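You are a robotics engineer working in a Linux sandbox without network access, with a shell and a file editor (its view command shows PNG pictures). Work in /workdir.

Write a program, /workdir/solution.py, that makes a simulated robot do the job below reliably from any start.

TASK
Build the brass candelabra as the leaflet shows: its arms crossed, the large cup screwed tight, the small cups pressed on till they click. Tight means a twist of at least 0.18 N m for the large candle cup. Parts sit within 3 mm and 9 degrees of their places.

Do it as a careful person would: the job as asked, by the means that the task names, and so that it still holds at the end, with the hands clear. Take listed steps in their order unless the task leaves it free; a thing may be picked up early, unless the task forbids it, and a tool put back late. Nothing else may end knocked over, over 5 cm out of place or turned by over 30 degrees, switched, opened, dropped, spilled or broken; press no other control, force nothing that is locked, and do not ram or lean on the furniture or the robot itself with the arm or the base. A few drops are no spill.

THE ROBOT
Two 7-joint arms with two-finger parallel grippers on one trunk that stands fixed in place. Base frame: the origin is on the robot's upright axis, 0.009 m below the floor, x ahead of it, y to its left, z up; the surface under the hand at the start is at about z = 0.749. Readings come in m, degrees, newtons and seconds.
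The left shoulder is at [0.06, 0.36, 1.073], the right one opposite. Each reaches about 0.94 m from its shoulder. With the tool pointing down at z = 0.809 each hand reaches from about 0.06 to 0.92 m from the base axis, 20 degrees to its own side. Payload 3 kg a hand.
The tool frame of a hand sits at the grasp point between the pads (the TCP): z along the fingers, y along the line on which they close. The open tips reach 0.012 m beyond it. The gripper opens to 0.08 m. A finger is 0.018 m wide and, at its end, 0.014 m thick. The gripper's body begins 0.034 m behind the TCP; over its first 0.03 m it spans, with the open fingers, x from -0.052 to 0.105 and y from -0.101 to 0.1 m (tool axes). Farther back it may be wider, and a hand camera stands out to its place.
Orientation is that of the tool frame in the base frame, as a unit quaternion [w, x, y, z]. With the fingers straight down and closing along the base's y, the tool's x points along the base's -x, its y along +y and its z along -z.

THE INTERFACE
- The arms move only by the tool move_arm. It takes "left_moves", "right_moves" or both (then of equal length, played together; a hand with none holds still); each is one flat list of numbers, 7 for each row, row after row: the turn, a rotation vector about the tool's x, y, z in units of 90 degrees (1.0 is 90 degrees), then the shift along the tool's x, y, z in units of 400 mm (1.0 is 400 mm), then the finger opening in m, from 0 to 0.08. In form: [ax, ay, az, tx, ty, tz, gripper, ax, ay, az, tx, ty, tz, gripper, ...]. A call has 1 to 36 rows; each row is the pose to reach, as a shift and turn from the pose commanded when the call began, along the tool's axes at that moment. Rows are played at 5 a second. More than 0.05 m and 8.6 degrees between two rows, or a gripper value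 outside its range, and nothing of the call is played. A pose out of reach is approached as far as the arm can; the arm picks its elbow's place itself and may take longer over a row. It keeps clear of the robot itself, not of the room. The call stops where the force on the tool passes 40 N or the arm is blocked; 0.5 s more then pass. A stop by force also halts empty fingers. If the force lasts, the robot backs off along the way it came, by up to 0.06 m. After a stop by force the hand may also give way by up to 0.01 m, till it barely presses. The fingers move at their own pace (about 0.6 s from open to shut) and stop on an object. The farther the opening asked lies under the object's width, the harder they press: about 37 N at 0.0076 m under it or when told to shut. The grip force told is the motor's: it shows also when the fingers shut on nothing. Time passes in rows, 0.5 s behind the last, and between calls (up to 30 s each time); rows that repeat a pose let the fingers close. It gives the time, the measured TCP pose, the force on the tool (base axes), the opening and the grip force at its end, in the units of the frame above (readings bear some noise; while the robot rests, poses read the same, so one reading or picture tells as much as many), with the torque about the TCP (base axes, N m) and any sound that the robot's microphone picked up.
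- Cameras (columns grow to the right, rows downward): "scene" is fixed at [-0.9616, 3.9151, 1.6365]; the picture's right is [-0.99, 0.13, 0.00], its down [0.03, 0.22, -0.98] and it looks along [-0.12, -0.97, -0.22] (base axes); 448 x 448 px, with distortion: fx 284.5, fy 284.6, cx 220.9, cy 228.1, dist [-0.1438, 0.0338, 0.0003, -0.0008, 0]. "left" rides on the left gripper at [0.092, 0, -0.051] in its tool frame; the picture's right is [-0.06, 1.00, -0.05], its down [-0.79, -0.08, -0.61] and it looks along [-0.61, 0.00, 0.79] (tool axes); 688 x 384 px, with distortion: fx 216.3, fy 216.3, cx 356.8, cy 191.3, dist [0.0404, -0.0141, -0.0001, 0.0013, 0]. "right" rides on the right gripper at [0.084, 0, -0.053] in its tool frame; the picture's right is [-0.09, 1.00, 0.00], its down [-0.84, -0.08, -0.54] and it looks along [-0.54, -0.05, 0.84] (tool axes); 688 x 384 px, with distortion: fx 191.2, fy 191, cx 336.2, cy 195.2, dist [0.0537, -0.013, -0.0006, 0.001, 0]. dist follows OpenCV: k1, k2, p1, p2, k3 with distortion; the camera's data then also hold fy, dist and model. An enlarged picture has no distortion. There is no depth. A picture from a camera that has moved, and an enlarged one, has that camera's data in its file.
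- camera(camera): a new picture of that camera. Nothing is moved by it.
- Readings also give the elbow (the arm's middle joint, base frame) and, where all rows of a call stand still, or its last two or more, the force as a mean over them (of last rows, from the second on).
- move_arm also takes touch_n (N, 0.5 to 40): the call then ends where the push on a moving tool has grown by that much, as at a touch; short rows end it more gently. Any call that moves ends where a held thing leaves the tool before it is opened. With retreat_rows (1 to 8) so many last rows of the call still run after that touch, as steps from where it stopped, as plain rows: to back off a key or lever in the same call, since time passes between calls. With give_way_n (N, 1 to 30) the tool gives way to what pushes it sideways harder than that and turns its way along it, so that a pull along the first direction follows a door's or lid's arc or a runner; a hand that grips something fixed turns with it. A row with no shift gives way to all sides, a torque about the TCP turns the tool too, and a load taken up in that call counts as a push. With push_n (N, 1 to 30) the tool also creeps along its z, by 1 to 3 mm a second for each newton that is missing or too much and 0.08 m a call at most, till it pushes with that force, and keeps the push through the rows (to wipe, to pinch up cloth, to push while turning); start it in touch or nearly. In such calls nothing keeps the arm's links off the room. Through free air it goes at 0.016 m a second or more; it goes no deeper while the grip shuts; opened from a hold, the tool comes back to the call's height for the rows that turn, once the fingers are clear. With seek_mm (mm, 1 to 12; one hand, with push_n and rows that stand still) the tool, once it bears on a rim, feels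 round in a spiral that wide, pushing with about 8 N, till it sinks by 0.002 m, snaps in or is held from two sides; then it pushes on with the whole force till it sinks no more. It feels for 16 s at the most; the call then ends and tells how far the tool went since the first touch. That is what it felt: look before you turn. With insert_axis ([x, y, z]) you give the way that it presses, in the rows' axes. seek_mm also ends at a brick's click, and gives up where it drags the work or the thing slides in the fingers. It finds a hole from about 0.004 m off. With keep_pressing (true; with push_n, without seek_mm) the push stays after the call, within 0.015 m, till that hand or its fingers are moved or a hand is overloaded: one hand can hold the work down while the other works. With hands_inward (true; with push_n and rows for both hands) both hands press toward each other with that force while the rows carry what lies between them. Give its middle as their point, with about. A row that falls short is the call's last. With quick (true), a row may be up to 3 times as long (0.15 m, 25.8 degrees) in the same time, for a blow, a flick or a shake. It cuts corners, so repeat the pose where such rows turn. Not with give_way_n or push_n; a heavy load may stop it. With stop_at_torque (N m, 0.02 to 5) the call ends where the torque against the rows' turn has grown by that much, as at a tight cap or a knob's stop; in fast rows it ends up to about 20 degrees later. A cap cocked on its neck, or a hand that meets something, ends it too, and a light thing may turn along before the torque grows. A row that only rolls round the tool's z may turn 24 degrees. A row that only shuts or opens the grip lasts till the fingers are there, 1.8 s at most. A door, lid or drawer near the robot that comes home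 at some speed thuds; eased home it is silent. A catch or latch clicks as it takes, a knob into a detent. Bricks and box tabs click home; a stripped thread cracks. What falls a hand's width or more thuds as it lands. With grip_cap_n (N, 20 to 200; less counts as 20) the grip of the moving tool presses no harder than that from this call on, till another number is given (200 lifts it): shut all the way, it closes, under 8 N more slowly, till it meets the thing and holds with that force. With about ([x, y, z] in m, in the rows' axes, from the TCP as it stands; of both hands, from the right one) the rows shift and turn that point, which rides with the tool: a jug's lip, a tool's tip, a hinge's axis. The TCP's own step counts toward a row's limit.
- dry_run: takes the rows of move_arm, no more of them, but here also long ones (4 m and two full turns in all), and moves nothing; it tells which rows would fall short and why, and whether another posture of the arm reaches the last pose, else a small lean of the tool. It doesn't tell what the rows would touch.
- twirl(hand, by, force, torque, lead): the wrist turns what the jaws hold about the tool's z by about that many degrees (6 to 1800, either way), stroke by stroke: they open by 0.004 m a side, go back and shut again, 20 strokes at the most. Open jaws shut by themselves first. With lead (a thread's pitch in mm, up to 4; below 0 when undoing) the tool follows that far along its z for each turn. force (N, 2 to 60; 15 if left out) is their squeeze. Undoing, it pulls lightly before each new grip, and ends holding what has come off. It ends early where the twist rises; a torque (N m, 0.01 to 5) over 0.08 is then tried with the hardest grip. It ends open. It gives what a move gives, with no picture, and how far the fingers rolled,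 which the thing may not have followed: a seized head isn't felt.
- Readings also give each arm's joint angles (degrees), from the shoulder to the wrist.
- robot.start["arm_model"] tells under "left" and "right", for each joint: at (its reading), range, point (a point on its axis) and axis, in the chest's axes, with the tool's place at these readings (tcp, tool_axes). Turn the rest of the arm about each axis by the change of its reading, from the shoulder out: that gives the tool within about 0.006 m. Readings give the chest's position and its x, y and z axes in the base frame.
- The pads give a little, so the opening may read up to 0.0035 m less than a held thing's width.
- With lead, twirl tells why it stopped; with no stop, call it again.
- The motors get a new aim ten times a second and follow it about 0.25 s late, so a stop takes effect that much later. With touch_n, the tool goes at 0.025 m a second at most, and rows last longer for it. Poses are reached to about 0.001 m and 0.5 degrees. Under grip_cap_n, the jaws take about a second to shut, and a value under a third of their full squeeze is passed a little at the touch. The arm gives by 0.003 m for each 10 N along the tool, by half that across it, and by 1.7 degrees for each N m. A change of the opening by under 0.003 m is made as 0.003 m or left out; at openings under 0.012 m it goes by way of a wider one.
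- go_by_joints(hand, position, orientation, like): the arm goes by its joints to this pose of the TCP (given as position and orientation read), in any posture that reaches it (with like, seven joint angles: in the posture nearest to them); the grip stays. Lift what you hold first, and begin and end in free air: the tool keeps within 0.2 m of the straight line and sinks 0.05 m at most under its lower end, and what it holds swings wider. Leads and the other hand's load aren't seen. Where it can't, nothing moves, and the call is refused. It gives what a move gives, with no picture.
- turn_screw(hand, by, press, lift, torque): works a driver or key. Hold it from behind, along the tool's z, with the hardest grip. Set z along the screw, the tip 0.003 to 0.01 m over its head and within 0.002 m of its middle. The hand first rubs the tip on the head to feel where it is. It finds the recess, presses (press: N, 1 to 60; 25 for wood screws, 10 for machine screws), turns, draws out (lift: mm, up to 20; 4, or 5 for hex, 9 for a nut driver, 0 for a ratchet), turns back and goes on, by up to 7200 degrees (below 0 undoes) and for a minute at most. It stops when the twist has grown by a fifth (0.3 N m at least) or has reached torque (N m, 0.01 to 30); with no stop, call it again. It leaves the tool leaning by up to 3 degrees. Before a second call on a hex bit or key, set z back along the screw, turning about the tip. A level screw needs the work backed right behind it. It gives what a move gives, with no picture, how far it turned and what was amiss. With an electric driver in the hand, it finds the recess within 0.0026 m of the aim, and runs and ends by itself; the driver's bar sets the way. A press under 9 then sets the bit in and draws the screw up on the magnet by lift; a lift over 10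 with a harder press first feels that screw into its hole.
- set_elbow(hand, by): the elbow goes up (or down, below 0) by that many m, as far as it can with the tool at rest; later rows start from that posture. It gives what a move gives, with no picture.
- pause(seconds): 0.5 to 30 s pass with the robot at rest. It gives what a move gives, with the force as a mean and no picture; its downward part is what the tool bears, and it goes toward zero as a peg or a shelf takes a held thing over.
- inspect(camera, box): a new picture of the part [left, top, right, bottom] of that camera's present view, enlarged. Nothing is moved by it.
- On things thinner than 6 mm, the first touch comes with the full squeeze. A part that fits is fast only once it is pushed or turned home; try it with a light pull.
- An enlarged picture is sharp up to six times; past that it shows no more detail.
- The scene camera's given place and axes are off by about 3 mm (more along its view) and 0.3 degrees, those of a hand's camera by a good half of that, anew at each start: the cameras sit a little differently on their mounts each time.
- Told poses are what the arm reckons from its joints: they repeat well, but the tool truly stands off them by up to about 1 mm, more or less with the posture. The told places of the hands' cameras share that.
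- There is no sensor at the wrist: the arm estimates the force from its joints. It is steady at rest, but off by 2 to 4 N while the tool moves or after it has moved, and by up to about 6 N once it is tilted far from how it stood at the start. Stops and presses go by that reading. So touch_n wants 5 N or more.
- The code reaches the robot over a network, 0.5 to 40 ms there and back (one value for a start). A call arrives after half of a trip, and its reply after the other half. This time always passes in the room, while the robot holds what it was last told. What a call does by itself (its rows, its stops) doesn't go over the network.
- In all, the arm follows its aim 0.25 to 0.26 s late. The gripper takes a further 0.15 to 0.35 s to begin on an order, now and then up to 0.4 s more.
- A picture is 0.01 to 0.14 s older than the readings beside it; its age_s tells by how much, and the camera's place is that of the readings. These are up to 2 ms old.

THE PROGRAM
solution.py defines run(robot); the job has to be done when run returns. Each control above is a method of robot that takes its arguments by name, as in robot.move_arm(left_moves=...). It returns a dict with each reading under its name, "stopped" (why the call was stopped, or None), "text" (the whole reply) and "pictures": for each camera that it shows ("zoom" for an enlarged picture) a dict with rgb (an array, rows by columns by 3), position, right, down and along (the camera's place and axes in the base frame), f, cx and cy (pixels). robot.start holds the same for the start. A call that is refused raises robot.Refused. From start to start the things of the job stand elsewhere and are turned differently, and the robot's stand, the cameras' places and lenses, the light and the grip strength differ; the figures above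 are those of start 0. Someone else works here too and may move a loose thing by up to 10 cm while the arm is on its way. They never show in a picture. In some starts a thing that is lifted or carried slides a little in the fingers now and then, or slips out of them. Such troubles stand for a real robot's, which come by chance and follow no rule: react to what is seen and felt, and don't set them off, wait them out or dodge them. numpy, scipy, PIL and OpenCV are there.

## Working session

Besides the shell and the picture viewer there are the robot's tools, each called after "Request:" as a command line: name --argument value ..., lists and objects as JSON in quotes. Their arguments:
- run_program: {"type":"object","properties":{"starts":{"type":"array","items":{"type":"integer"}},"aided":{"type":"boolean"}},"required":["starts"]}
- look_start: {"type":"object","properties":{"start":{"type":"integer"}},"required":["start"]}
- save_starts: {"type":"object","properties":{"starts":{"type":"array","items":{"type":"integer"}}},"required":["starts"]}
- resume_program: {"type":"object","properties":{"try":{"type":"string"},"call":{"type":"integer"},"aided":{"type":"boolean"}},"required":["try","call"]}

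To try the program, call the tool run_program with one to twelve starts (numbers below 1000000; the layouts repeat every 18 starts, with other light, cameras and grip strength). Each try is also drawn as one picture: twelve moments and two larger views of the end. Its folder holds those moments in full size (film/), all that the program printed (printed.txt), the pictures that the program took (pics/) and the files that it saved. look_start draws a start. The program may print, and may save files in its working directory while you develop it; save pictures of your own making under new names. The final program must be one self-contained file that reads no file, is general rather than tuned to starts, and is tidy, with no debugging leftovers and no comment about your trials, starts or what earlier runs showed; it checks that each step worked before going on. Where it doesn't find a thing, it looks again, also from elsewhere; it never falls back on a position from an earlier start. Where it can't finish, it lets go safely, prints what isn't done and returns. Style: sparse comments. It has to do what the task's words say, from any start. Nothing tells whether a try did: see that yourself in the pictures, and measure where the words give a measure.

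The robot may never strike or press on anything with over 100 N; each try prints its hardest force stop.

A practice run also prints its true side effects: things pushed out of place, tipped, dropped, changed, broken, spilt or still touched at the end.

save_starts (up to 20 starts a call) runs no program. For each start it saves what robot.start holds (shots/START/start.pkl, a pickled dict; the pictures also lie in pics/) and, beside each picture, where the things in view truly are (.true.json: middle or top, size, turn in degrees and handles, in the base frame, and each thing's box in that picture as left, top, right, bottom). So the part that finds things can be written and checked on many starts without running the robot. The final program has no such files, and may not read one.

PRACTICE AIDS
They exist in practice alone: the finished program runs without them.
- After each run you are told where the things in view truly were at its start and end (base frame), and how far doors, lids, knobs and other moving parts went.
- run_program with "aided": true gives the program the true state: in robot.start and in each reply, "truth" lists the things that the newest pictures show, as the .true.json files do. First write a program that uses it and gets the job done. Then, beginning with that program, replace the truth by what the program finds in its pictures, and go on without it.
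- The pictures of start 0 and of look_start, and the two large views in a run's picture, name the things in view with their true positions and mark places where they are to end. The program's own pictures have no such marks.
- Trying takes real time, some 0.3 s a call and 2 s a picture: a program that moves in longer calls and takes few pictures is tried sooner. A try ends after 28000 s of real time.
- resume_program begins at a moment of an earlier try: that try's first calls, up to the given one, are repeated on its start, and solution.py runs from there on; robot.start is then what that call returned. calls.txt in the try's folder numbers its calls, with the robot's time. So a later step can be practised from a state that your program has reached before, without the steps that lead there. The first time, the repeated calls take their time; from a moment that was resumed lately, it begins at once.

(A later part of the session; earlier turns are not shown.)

```bash
cd /workdir && ls && wc -l src/*.py
```

```text
bak
benches
build.sh
cal.pkl
calls.py
devtail.py
dv.py
ed.py
ev.py
exp1.py
exp10.py
exp2.py
exp3.py
exp4.py
exp5.py
exp6.py
exp7.py
exp8.py
exp9.py
lib0.py
mont.py
pics
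rec.py
runs
sab1.py
shots
show.py
solution.py
src
start0
stats.py
summ.py
t1.py
t10.py
t11.py
t12.py
t13.py
t14.py
t15.py
t16.py
t17.py
t18.py
t2.py
t3.py
t4.py
t5.py
t6.py
t7.py
t8.py
t9.py
tw.py
v
vw.py
  307 src/a_shapes.py
  305 src/b_vision.py
  295 src/c_arms.py
  163 src/d_bench.py
  328 src/e_plans.py
  125 src/f_scout.py
  380 src/g_work.py
 1903 total
```

```bash
cd /workdir && cat src/a_shapes.py src/c_arms.py
```

```text
"""Builds the brass candelabra, finding its parts by fitting their shapes to the hands' pictures."""
import collections
import contextlib
import copy
import functools
import itertools

import cv2
import numpy as np
from scipy.optimize import least_squares
from scipy.sparse.csgraph import dijkstra
from scipy.spatial import cKDTree
from scipy.spatial.transform import Rotation

UP = np.array([0.0, 0.0, 1.0])
HANDS = ("left", "right")
SIDE = {"left": 1, "right": -1}


class Trouble(Exception):
    """A step did not work."""


class Slip(Trouble):
    """A part has left the fingers."""


class Upset(Trouble):
    """A step did not work, and the candelabra may have been moved."""


def turn_x(angle):
    c, s = np.cos(np.radians(angle)), np.sin(np.radians(angle))
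    return np.array([[1, 0, 0], [0, c, -s], [0, s, c]])


def turn_y(angle):
    c, s = np.cos(np.radians(angle)), np.sin(np.radians(angle))
    return np.array([[c, 0, s], [0, 1, 0], [-s, 0, c]])


def turn_z(angle):
    c, s = np.cos(np.radians(angle)), np.sin(np.radians(angle))
    return np.array([[c, -s, 0], [s, c, 0], [0, 0, 1]])


def turn(vector):
    return cv2.Rodrigues(np.radians(np.asarray(vector, float)))[0]


def turn_vector(R):
    return Rotation.from_matrix(R).as_rotvec(degrees=True)


def wrap(angle, period=360):
    return (angle + period / 2) % period - period / 2


def heading(vector):
    return float(np.degrees(np.arctan2(vector[1], vector[0])))


def norm(vector):
    return float(np.linalg.norm(vector))


def unit(vectors):
    return vectors / np.maximum(np.linalg.norm(vectors, axis=-1, keepdims=True), 1e-12)


def along_line(a, b, step):
    count = max(1, round(norm(np.subtract(b, a)) / step))
    return a + np.outer((np.arange(count) + 0.5) / count, np.subtract(b, a))


def corners(low, high):
    return np.array(list(itertools.product(*zip(low, high))), float)


def ring(radius, z, count, x=0.0):
    angle = np.arange(count) * 2 * np.pi / count
    return np.c_[x + radius * np.cos(angle), radius * np.sin(angle), np.full(count, float(z))]


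# ---------------------------------------------------------------- shapes, in mm at nominal size

SHARP = "a corner that shows as a line"


class Lathe:
    """A turned solid; its section (radius, height) runs outward, up and back inward."""

    def __init__(self, section, x=0.0):
        self.section = np.array([point[:2] for point in section], float)
        self.creases = [i for i, point in enumerate(section) if SHARP in point]
        self.origin = np.array([x, 0.0, 0.0])
        self.sides = np.roll(self.section, -1, 0) - self.section
        self.normals = unit(np.c_[self.sides[:, 1], -self.sides[:, 0]])
        self.low = self.section[:, 1].min() - 1
        outline = np.round((self.section - [0, self.low]) * 10).astype(np.int32)
        solid = np.zeros(outline.max(0)[::-1] + 10, np.uint8)
        self.solid = cv2.erode(cv2.fillPoly(solid, [outline], 1), np.ones((5, 5))) > 0
        self.pieces = [np.r_[ring(*a, 20, x), ring(*(a + d), 20, x)]
                       for a, d in zip(self.section, self.sides) if d[1] > 0]
        rim = [p for a, d in zip(self.section, self.sides) if d[1] > 0 for p in (a, *along_line(a, a + d, 8), a + d)]
        self.skin = np.concatenate([ring(r, z, max(6, int(r * 1.2)), x) for r, z in rim])

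    def inside(self, points):
        radius = np.hypot(points[..., 0] - self.origin[0], points[..., 1])
        rows = np.clip((points[..., 2] - self.low) * 10 + 0.5, 0, self.solid.shape[0] - 1).astype(int)
        return self.solid[rows, np.minimum(radius * 10 + 0.5, self.solid.shape[1] - 1).astype(int)]

    def edges(self, eye, step):
        eye = eye - self.origin
        away, bearing = max(np.hypot(*eye[:2]), 1e-6), np.arctan2(eye[1], eye[0])
        for i, ((r, z), side, (nr, nz)) in enumerate(zip(self.section, self.sides, self.normals)):
            if r > 0:
                points = ring(r, z, int(np.clip(2 * np.pi * r / step, 24, 120)))
                outward = points[:, :2] @ eye[:2] / r - r
                before, after = (n[0] * outward + n[1] * (eye[2] - z) > 0 for n in self.normals[[i - 1, i]])
                points = points[before | after if i in self.creases else before != after]
                yield points + self.origin, np.cross(UP, points) / r
            if abs(nr) > 1e-6:
                cosine = (nr * r - nz * (eye[2] - z)) / (nr * away)
                for angle in bearing + np.arccos(cosine) * np.array([-1, 1]) if abs(cosine) < 1 else ():
                    plane = np.array([[np.cos(angle), np.sin(angle), 0], UP])
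                    points = along_line(self.section[i], self.section[i] + side, step) @ plane
                    yield points + self.origin, np.tile(unit(side @ plane), (len(points), 1))


class Tube:
    """A round bar bent in the x-z plane."""

    def __init__(self, path, radius):
        path = np.array([[x, 0, z] for x, z in path], float)
        self.radius = radius
        self.line = np.concatenate([along_line(a, b, 2.0) for a, b in zip(path, path[1:])])
        self.way = unit(np.gradient(self.line, axis=0))
        ball = radius * unit(np.r_[corners([-1] * 3, [1] * 3), np.eye(3), -np.eye(3)])
        self.pieces = [np.r_[a + ball, b + ball] for a, b in zip(path, path[1:])]
        self.skin = (self.line[::3, None] + ball[8:]).reshape(-1, 3)
        sheet = np.ones((120, 480), np.uint8)
        cv2.polylines(sheet, [np.round(path[:, ::2] * 2 + [240, 20]).astype(np.int32)], False, 0)
        self.distance = cv2.distanceTransform(sheet, cv2.DIST_L2, 5) / 2

    def inside(self, points):
        rows = np.clip(points[..., 2] * 2 + 20.5, 0, 119).astype(int)
        cols = np.clip(points[..., 0] * 2 + 240.5, 0, 479).astype(int)
        return np.hypot(self.distance[rows, cols], points[..., 1]) < self.radius - 0.6

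    def edges(self, eye, step):
        across = self.radius * unit(np.cross(self.way, eye - self.line))
        yield self.line + across, self.way
        yield self.line - across, self.way


class Square:
    """An upright square bar with bevelled edges or, without height, the rim of a square hole."""

    def __init__(self, side, low, high, bevel=0.0):
        self.half, self.low, self.high, self.bevel = side / 2, low, high, bevel
        a, b, top = side / 2, side / 2 - bevel, high - bevel
        lines = [[(b, -b, high), (b, b, high)]]
        if high > low:
            lines += [[(a, -b, top), (a, b, top)], [(a, -b, top), (a, -b, low)], [(a, b, top), (a, b, low)]]
        self.lines = np.concatenate([lines @ turn_z(angle) for angle in (0, 90, 180, 270)])
        self.pieces = [corners((-a, -a, low), (a, a, high))]
        self.skin = np.concatenate([along_line(*line, 8) for line in self.lines])

    def inside(self, points):
        within = np.abs(points[..., :2]).max(-1) < self.half - max(0.2, self.bevel)
        return within & (points[..., 2] > self.low) & (points[..., 2] < self.high - 0.2)

    def edges(self, eye, step):
        for a, b in self.lines:
            points = along_line(a, b, step)
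            yield points, np.tile(unit(b - a), (len(points), 1))


class Shape:
    def __init__(self, name, *solids):
        self.name, self.solids = name, solids
        self.pieces = [piece for solid in solids for piece in solid.pieces]
        self.hull = np.concatenate(self.pieces)
        self.cuts = np.cumsum([len(piece) for piece in self.pieces])[:-1]
        skin = np.concatenate([solid.skin for solid in solids])
        self.skin = skin[np.unique(np.round(skin / 4), axis=0, return_index=True)[1]]
        self.height, self.radius = self.hull[:, 2].max(), self.hull[:, 0].max()

    def edges(self, eye, step):
        """Points on the edges that are seen from the eye, and their directions."""
        found = [edge for solid in self.solids for edge in solid.edges(eye, step)]
        points, ways = (np.concatenate(column) for column in zip(*found))
        depths = np.r_[0.5:20:1.0, 20:2 * max(self.height, self.radius):2.5]
        sight = points[:, None] + unit(eye - points)[:, None] * depths[:, None]
        seen = ~np.any([solid.inside(sight).any(1) for solid in self.solids], 0)
        return points[seen], ways[seen]


BOSS, SHOULDER, TIP = 32.0, 178.0, 206.0
HUB, CUP_SEAT, PEG = 18.0, 28.0, 36.0


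def thread(low):
    return Lathe([(0, low), (4, low), (4, 204.8), (3.05, TIP, SHARP), (0, TIP)])


def bored(name, outside, bore):
    top = outside[-1][1]
    inside = [(bore + 1, top, SHARP), (bore, top - 1.05, SHARP), (bore, 1.05, SHARP)]
    return Shape(name, Lathe([(bore + 1, 0, SHARP), *outside, *inside]))


def cup(name, outside, mouth, floor, bore):
    top = outside[-1][1]
    inside = [(mouth, top, SHARP), (mouth, floor), (0, floor), (0, floor - 3), (bore, floor - 3), (bore, 1, SHARP)]
    return Shape(name, Lathe([(bore + 1, 0, SHARP), *outside, *inside]))


def saucer(x=0.0):
    return Lathe([(0, 21), (5, 21), (19, 26), (20, 29, SHARP), (18.5, 29), (10.8, 25.8), (10, 28, SHARP), (3.5, 28),
                  (3.5, 34.7), (2.3, PEG, SHARP), (0, PEG)], x)


def arm_shape(name, reach):
    wave = [(0.2, 13), (0.3, 15.5), (0.42, 12.5), (0.55, 6.9), (0.68, 4), (0.8, 3.4), (0.92, 4.3)]
    bend = [(11, 10.3), *((share * reach, z) for share, z in wave), (reach - 1.7, 7.3), (reach, 12), (reach, 21)]
    hub = Lathe([(0, 0), (12.1, 0, SHARP), (12.1, HUB, SHARP), (0, HUB)])
    tubes = [Tube([(way * x, z) for x, z in bend], 3.45) for way in (1, -1)]
    return Shape(name, hub, Square(9.7, HUB, HUB), saucer(reach), saucer(-reach), *tubes)


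@functools.cache
def rod_shape(low):
    return Shape("rod", thread(max(low, SHOULDER)), *([Square(9, low, SHOULDER, 0.3)] if low < SHOULDER else []))


DISC = Shape("foot", Lathe([(0, 0), (60, 0), (60, 3.2), (58, 6), (45, 11), (30, 16), (20, 20), (14, 26), (16, 30),
                            (16, BOSS, SHARP), (0, BOSS)]))
FOOT = Shape("foot", *DISC.solids, *rod_shape(BOSS).solids)
TALL = bored("tall stem piece", [(14, 0, SHARP), (14, 3), (11.8, 6), (16.8, 12), (18, 19.5), (16, 28), (10.2, 41.5),
                                 (10.2, 47.5), (13, 50), (13, 60, SHARP)], 6.8)
BALL = bored("stem ball", [(12, 0, SHARP), (16.4, 3), (18, 5.5), (18, 18.5), (16.4, 21), (12, 24, SHARP)], 6.8)
SPOOL = bored("stem spool", [(13, 0, SHARP), (13, 3, SHARP), (10.5, 5, SHARP), (10.5, 23), (13, 25),
                             (13, 28, SHARP)], 6.8)
PAN = bored("drip pan", [(11, 0, SHARP), (11, 8), (25, 11), (26, 14, SHARP), (24.5, 14), (12, 10.3),
                         (10, 14, SHARP)], 4.5)
LARGE = cup("large cup", [(11.5, 0, SHARP), (11.5, 3), (10.1, 6), (14.5, 18, SHARP), (14.5, 36, SHARP), (15.5, 38),
                          (15.5, 40, SHARP)], 12.75, 20, 4.3)
SMALL = cup("small cup", [(9.5, 0, SHARP), (9.5, 2.2), (8, 6), (12.5, 10.8), (12.5, 25), (13.5, 30, SHARP)],
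            10.9, 12, 3.8)
SAUCER = Shape("saucer", saucer())
LONG, SHORT = arm_shape("long arm", 95.0), arm_shape("short arm", 66.0)
ARMS = {LONG: 95.0, SHORT: 66.0}
STACK = {TALL: 32.0, BALL: 92.0, LONG: 116.0, SPOOL: 134.0, SHORT: 162.0, PAN: 180.0, LARGE: 194.0}


class Body:
    """A shape at a place; scale is in metres for each nominal millimetre."""

    def __init__(self, shape, p, R, scale):
        self.shape, self.p, self.R, self.scale = shape, np.array(p, float), R, scale
        self.score = 0.0

    def world(self, points):
        return self.p + self.scale * np.asarray(points, float) @ self.R.T

    def local(self, points):
        return (points - self.p) @ self.R / self.scale

    def on_axis(self, height):
        return self.world(height * UP)

    @property
    def centre(self):
        return self.on_axis(self.shape.height / 2)

    @property
    def tilt(self):
        return float(np.degrees(np.arccos(np.clip(self.R[2, 2], -1, 1))))

    @property
    def lying(self):
        return 10 < self.tilt < 170

    @property
    def lowest(self):
        return self.world(self.shape.hull)[:, 2].min()

    def resembles(self, other):
        aligned = self.R[:, 2] @ other.R[:, 2]
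        return self.shape is other.shape and (abs(aligned) if self.shape in (BALL, SPOOL) else aligned) > 0.8

    def moved(self, shift=(0, 0, 0), spin=(0, 0, 0), growth=0.0, pivot=None):
        pivot, R = self.p if pivot is None else pivot, turn(spin)
        return Body(self.shape, pivot + shift + R @ (self.p - pivot), R @ self.R, self.scale * (1 + growth))

    def carried(self, p, R):
        return Body(self.shape, p + R @ self.p, R @ self.R, self.scale)

    def seen_from(self, p, R):
        return self.carried(-R.T @ p, R.T)

    def with_shape(self, shape):
        return Body(shape, self.p, self.R, self.scale)


# ---------------------------------------------------------------- arms

DOWN = np.diag([-1.0, 1.0, -1.0])
WIDE = 0.08
TRUNK_FRONT, TRUNK_TOP = 0.12, 1.1


def attitude(yaw, tilt=0.0):
    """The tool pointing down, tilted so that its camera rises, then turned about the vertical."""
    return turn_z(yaw) @ turn_y(tilt) @ DOWN


def hand_boxes(opening):
    """The gripper as boxes (low and high corner) in the tool frame; the last four are the fingers."""
    inner = opening / 2
    finger = [[(-0.009, inner, -0.012), (0.009, inner + 0.015, 0.012)],
              [(-0.011, inner + 0.008, -0.034), (0.011, inner + 0.03, -0.012)]]
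    body = [[(-0.016, -0.101, -0.046), (0.016, 0.101, -0.034)], [(-0.03, -0.103, -0.105), (0.03, 0.103, -0.046)],
            [(-0.053, -0.04, -0.09), (-0.02, 0.04, -0.045)], [(0.06, -0.06, -0.06), (0.1, 0.06, -0.043)],
            [(0.02, -0.06, -0.11), (0.125, 0.06, -0.058)]]
    return np.sort(np.r_[body, finger, np.multiply(finger, [1, -1, 1])], axis=1)


def box_distance(points, boxes):
    outside = np.maximum(boxes[:, 0] - points[:, None], points[:, None] - boxes[:, 1])
    return np.linalg.norm(np.maximum(outside, 0), axis=-1)


def sweep(change):
    """About how far the gripper moves (m) for a change of the joint angles."""
    return np.linalg.norm(np.radians(change) * [0.6, 0.6, 0.5, 0.5, 0.25, 0.25, 0.12], axis=-1)


class Linkage:
    def __init__(self, model, chest, chest_axes):
        self.points = chest + np.array(model["point"]) @ chest_axes
        self.axes = unit(np.array(model["axis"]) @ chest_axes)
        self.tcp = chest + np.array(model["tcp"]) @ chest_axes
        self.tool = (np.array(model["tool_axes"]) @ chest_axes).T
        self.zero, self.limits = np.array(model["at"]), np.array(model["range"]).T
        self.shoulder = self.points[0]

    def forward(self, joints):
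        """For rows of joint angles: the joints' points and axes, and the tool's place and axes."""
        R, shift, points, axes = np.tile(np.eye(3), (len(joints), 1, 1)), 0.0, [], []
        for point, axis, angle in zip(self.points, self.axes, np.radians(joints - self.zero).T[..., None, None]):
            points.append(R @ point + shift)
            axes.append(R @ axis)
            skew = np.cross(np.eye(3), axis)
            R = R @ (np.eye(3) + np.sin(angle) * skew + (1 - np.cos(angle)) * (skew @ skew))
            shift = points[-1] - R @ point
        return np.stack(points, 1), np.stack(axes, 1), R @ self.tcp + shift, R @ self.tool

    def inverse(self, poses):
        """Elbow-up joint angles for the poses, and how awkward each is (infinite if out of reach)."""
        goals, frames = (np.array(column) for column in zip(*poses))
        joints, used = np.tile([0.0, 20, 0, 110, 0, 50, 0], (len(goals), 1)), [0, 1, 3, 4, 5]
        joints[:, 0] = [heading(goal - self.shoulder) * self.axes[0, 2] for goal in goals]
        for _ in range(30):
            points, axes, p, R = self.forward(joints)
            error = np.c_[goals - p, 0.3 * (frames[..., 2] - R[..., 2])]
            J = np.concatenate([np.cross(axes, p[:, None] - points), 0.3 * np.cross(axes, R[:, None, :, 2])], -1)
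            J = J[:, used]
            change = np.linalg.solve(J @ J.transpose(0, 2, 1) + 2e-4 * np.eye(5), J @ error[..., None])[..., 0]
            joints[:, used] += np.degrees(change) / np.maximum(1, np.abs(change).max(1, keepdims=True) / 0.35)
            joints[:, 3] = np.maximum(joints[:, 3], 38)
        local = np.einsum("nij,ni->nj", R, frames[..., 0])
        roll = np.degrees(np.arctan2(local[:, 1], local[:, 0])) * np.sign(self.axes[6] @ self.tool[:, 2])
        middle = self.limits[:, 6].mean()
        joints[:, 6] = middle + wrap(roll - middle)
        room = np.minimum(joints - self.limits[0], self.limits[1] - joints).min(1)
        strain = (np.clip(1 - room / 25, 0, None) ** 2 + np.clip(1 - (joints[:, 3] - 38) / 25, 0, None) ** 2
                  + (joints[:, 4] / 90) ** 2 + 0.1 * ((joints[:, 6] - middle) / 160) ** 2)
        return joints, np.where((room > 6) & (np.linalg.norm(error, axis=1) < 0.001), strain, np.inf)

    def balls(self, points, axes, side):
        """Centres and radii of balls that cover the forearm and the wrist."""
        elbow, wrist, flange, inward = points[:, 3], points[:, 4], points[:, 6], -side * axes[:, 5]
        ahead = axes[:, 4] * np.sign(((wrist - elbow) * axes[:, 4]).sum(1, keepdims=True))
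        back = axes[:, 6] * np.sign(((wrist - flange) * axes[:, 6]).sum(1, keepdims=True))
        balls = [(flange + k * back, 0.055) for k in (0.02, 0.055, 0.09, 0.125, 0.15)]
        balls += [(wrist + k * inward, 0.062) for k in (-0.005, 0.04, 0.08)]
        balls += [(wrist - k * ahead + 0.06 * inward, 0.058) for k in (0.05, 0.1, 0.15)]
        balls += [(wrist - k * ahead, 0.07) for k in (0.17, 0.24, 0.31, 0.38)]
        return np.stack([centre for centre, _ in balls], 1), np.array([radius for _, radius in balls])


class Obstacles:
    def __init__(self, points, table_z, wall):
        self.points, self.table_z, self.wall = points, table_z, wall
        self.tree = cKDTree(points)

    def room(self, points):
        """The distance from the wall and from the robot's trunk."""
        trunk = np.maximum(points[..., 0] - TRUNK_FRONT, points[..., 2] - TRUNK_TOP)
        return np.minimum(self.wall[3] - points @ self.wall[:3], trunk)

    def distance(self, points):
        return self.tree.query(points, distance_upper_bound=0.12)[0]


class Link:
    """The robot and its latest readings."""

    def __init__(self, robot):
        self.robot, self.readings, self.clicked = robot, dict(robot.start), False

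    def call(self, control, **arguments):
        try:
            reply = getattr(self.robot, control)(**arguments)
        except self.robot.Refused as refusal:
            raise Trouble(f"{control} was refused: {refusal}") from refusal
        self.readings.update(reply)
        self.clicked |= any(sound in str(reply.get("heard")) for sound in ("snap", "click"))
        return reply


class Hand:
    def __init__(self, name, link):
        self.name, self.link, self.side, start = name, link, SIDE[name], link.readings
        self.linkage = Linkage(start["arm_model"][name], np.array(start["chest position"]),
                               np.array(start["chest axes"]))
        self.grip, self.load, self.eye_error = WIDE, None, np.zeros(6)
        self.lens = camera_of(start["pictures"][name]).carried(-self.R.T @ self.p, self.R.T)
        self.park = np.array([0.33, self.side * 0.62, 1.18]), attitude(self.side * 20)
        self.park_joints = self.linkage.inverse([self.park])[0][0]
        self.aim, self.failures, self.way_out, self.at_rest = self.park, [], 0.0, True

    def reading(self, name):
        return np.array(self.link.readings[f"{self.name}_{name}"], float)

    @property
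    def p(self):
        return self.reading("position")

    @property
    def R(self):
        return Rotation.from_quat(np.roll(self.reading("orientation"), -1)).as_matrix()

    @property
    def opening(self):
        return float(self.reading("opening"))

    @property
    def joints(self):
        return self.reading("joint angles")

    def shot_of(self, picture):
        return Shot(picture["rgb"], camera_of(picture).adjusted(self.eye_error), (self.p, self.R), self.opening)

    def photo(self):
        return self.shot_of(self.link.call("camera", camera=self.name)["pictures"][self.name])

    def zoom(self, points, margin):
        """An enlarged picture of the points, with that margin (m) around them."""
        if not self.at_rest:
            self.act("pause", seconds=0.5)
        camera = self.lens.carried(self.p, self.R)
        pixels, size = camera.project(points), np.array(camera.size)
        pixels = pixels[camera.shows(pixels, -20)]
        if not len(pixels):
            raise Trouble("the place to look at is out of view")
        border = margin * camera.focus[0] / max(0.05, (points.mean(0) - camera.p) @ camera.R[:, 2])
        half = size * np.clip(((np.ptp(pixels, axis=0) + 2 * border) / size).max(), 1 / 6, 0.99) / 2
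        middle = np.clip((pixels.min(0) + pixels.max(0)) / 2, half, size - half)
        box = np.r_[middle - half, middle + half].tolist()
        return self.shot_of(self.link.call("inspect", camera=self.name, box=box)["pictures"]["zoom"])

    def act(self, control, **arguments):
        reply = self.link.call(control, **arguments)
        self.at_rest = control == "pause"
        if self.load is not None and (self.opening < 0.012 or "left the tool" in str(reply["stopped"])):
            name, self.load, self.way_out = self.load.shape.name, None, 0.04
            raise Slip(f"the {name} slipped out of the fingers")
        return reply

    def play(self, rows, **options):
        moves = [float(number) for row in rows for number in (*row, self.grip)]
        options = {name: value for name, value in options.items() if value is not None}
        return self.act("move_arm", **{f"{self.name}_moves": moves}, **options)

    def move(self, p, R=None, step=0.02, **options):
        """A straight move in rows of at most that step."""
        spin, shift = turn_vector(self.R.T @ (self.R if R is None else R)), (p - self.p) @ self.R
        count = int(np.clip(np.ceil(max(norm(shift) / step, norm(spin) / 6)), 1, 36))
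        return self.play([np.r_[spin / 90, shift / 0.4] * (k + 1) / count for k in range(count)], **options)

    def settle(self, p, R, within=0.0003):
        for gain in (1, 0.7, 0.6, 0.6):
            if norm(p - self.p) < within and norm(turn_vector(self.R.T @ R)) < 0.5:
                break
            self.move(self.p + gain * (p - self.p), R, 0.01)

        self.grip = float(np.clip(opening, 0, WIDE))
        return self.play(np.zeros((2, 6)))

    def let_go(self):
        self.load, self.way_out = None, 0.06
        self.withdraw()

    def reach_in(self, p, R, way_out):
        """Brings the open fingers round a thing, from which they have to draw back that far."""
        self.way_out = way_out
        self.move(p, R, 0.005, touch_n=8)
        if norm(p - self.p) > 0.004:
            raise Trouble(f"the {self.name} hand met something")

    def withdraw(self):
        """Opens the fingers, unless they carry a load, and draws them back from the thing that they are round."""
        if self.load is None and not self.grip:
            self.set_grip(max(0.03, self.opening + 0.012))
        back, self.way_out = self.way_out, 0.0
        if back:
            self.move(self.p - back * self.R[:, 2] + 0.002 * UP, step=0.011)

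    def swing(self, p, R, joints):
        orientation = np.roll(Rotation.from_matrix(R).as_quat(), 1)
        return self.act("go_by_joints", hand=self.name, position=p.tolist(), orientation=orientation.tolist(),
                        like=joints.tolist())

    def skin(self):
        """Points on the gripper, the wrist and the forearm when they are parked."""
        centres, radii = self.linkage.balls(*self.linkage.forward(self.park_joints[None])[:2], self.side)
        around = unit(np.r_[corners([-1] * 3, [1] * 3), np.eye(3), -np.eye(3)])
        gripper = self.park[0] + np.concatenate([corners(*box) for box in hand_boxes(WIDE)]) @ self.park[1].T
        return np.r_[(centres[0, :, None] + radii[:, None, None] * around).reshape(-1, 3), gripper]

    def clearance(self, joints, obstacles, opening, load=None, airborne=False):
        """For rows of joint angles, the room (m) that is left beyond the safety margins."""
        points, axes, places, frames = self.linkage.forward(joints)
        centres, radii = self.linkage.balls(points, axes, self.side)
        gaps = np.min([obstacles.distance(centres), obstacles.room(centres), centres[..., 2] - obstacles.table_z], 0)
        gaps = (gaps - radii).min(1) - 0.008
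        boxes = hand_boxes(opening)
        margins = np.r_[np.full(len(boxes) - 4, 0.006), np.full(4, 0.002)]
        cargo = np.zeros((0, 3)) if load is None else load.world(load.shape.skin[::2])
        outer = np.concatenate([cargo, *itertools.starmap(corners, boxes)])
        for i, (p, R) in enumerate(zip(places, frames)):
            near = (obstacles.points[obstacles.tree.query_ball_point(p - 0.04 * R[:, 2], 0.19)] - p) @ R
            gaps[i] = min((box_distance(near, boxes) - margins).min(initial=gaps[i]),
                          obstacles.room(p + outer @ R.T).min(),
                          obstacles.distance(p + cargo @ R.T).min(initial=1) - 0.004,
                          p[2] + (outer @ R[2]).min() - obstacles.table_z - 0.006 if airborne else 1)
        return gaps

    def route(self, p, R, obstacles):
        """The joint angles at the corners of a short and clear way to the pose."""
        def gaps_at(joints):
            return self.clearance(joints, obstacles, self.opening, self.load, airborne=True)

        @functools.cache
        def comfort(i, j):
            """The least room on a leg, but for what can't be helped near the way's ends."""
            way = np.linspace(nodes[i], nodes[j], int(sweep(nodes[i] - nodes[j]) / 0.015) + 2)
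            gaps = gaps_at(way)
            return gaps[gaps < (ends + 0.03 * sweep(way[:, None] - nodes[:2])).min(1) - 0.001].min(initial=1)

        shifts = [np.zeros(3), *ring(0.05, 0, 6), *ring(0.13, 0, 6)]
        levels = obstacles.table_z + np.array([0.12, 0.2, 0.3, 0.38, 0.46])
        joints, strain = self.linkage.inverse(
            [(p, R)] + [(np.r_[a[:2], z] + shift, A) for a, A in ((self.p, self.R), (p, R))
                        for z in (a[2], *levels[levels > a[2] + 0.02]) for shift in shifts])
        if not np.isfinite(strain[0]):
            raise Trouble(f"the {self.name} arm does not reach there")
        vias = joints[1:][strain[1:] < 2]
        nodes = np.r_[[self.joints], joints[:1], vias[gaps_at(vias) > 0.004]]
        ends = gaps_at(nodes[:2])
        for wanted in (0.02, 0.008, 0.0) if ends[1] > -0.003 else ():
            lengths = sweep(nodes[:, None] - nodes) + 0.15
            for _ in range(250):
                before, way = dijkstra(lengths, indices=1, return_predecessors=True)[1], [0]
                if before[0] < 0:
                    break
                while way[-1] != 1:
                    way.append(before[way[-1]])
                blocked = next((leg for leg in zip(way, way[1:]) if comfort(*leg) < wanted), None)
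                if blocked is None:
                    dbg('      route', len(way), wanted, ends, comfort.cache_info().misses) if wanted < 0.02 or comfort.cache_info().misses > 60 else 0  #D
                    return nodes[way]
                lengths[blocked] = lengths[blocked[::-1]] = np.inf
                lengths[:, [node for node in blocked if node > 1]] += 0.04
        raise Trouble(f"there is no clear way for the {self.name} arm")

    def travel(self, p, R, obstacles):
        """Goes by short legs, as only on these the joints are sure to move evenly."""
        self.aim = p, R
        way = self.route(p, R, obstacles)
        stops = np.concatenate([np.linspace(a, b, int(np.abs(b - a)[:6].max() / 45) + 2)[1:]
                                for a, b in zip(way, way[1:])])
        for place, axes, joints in zip(*self.linkage.forward(stops)[2:], stops):
            if self.swing(place, axes, joints)["stopped"]:
                raise Upset(f"the {self.name} arm was stopped on its way")
```

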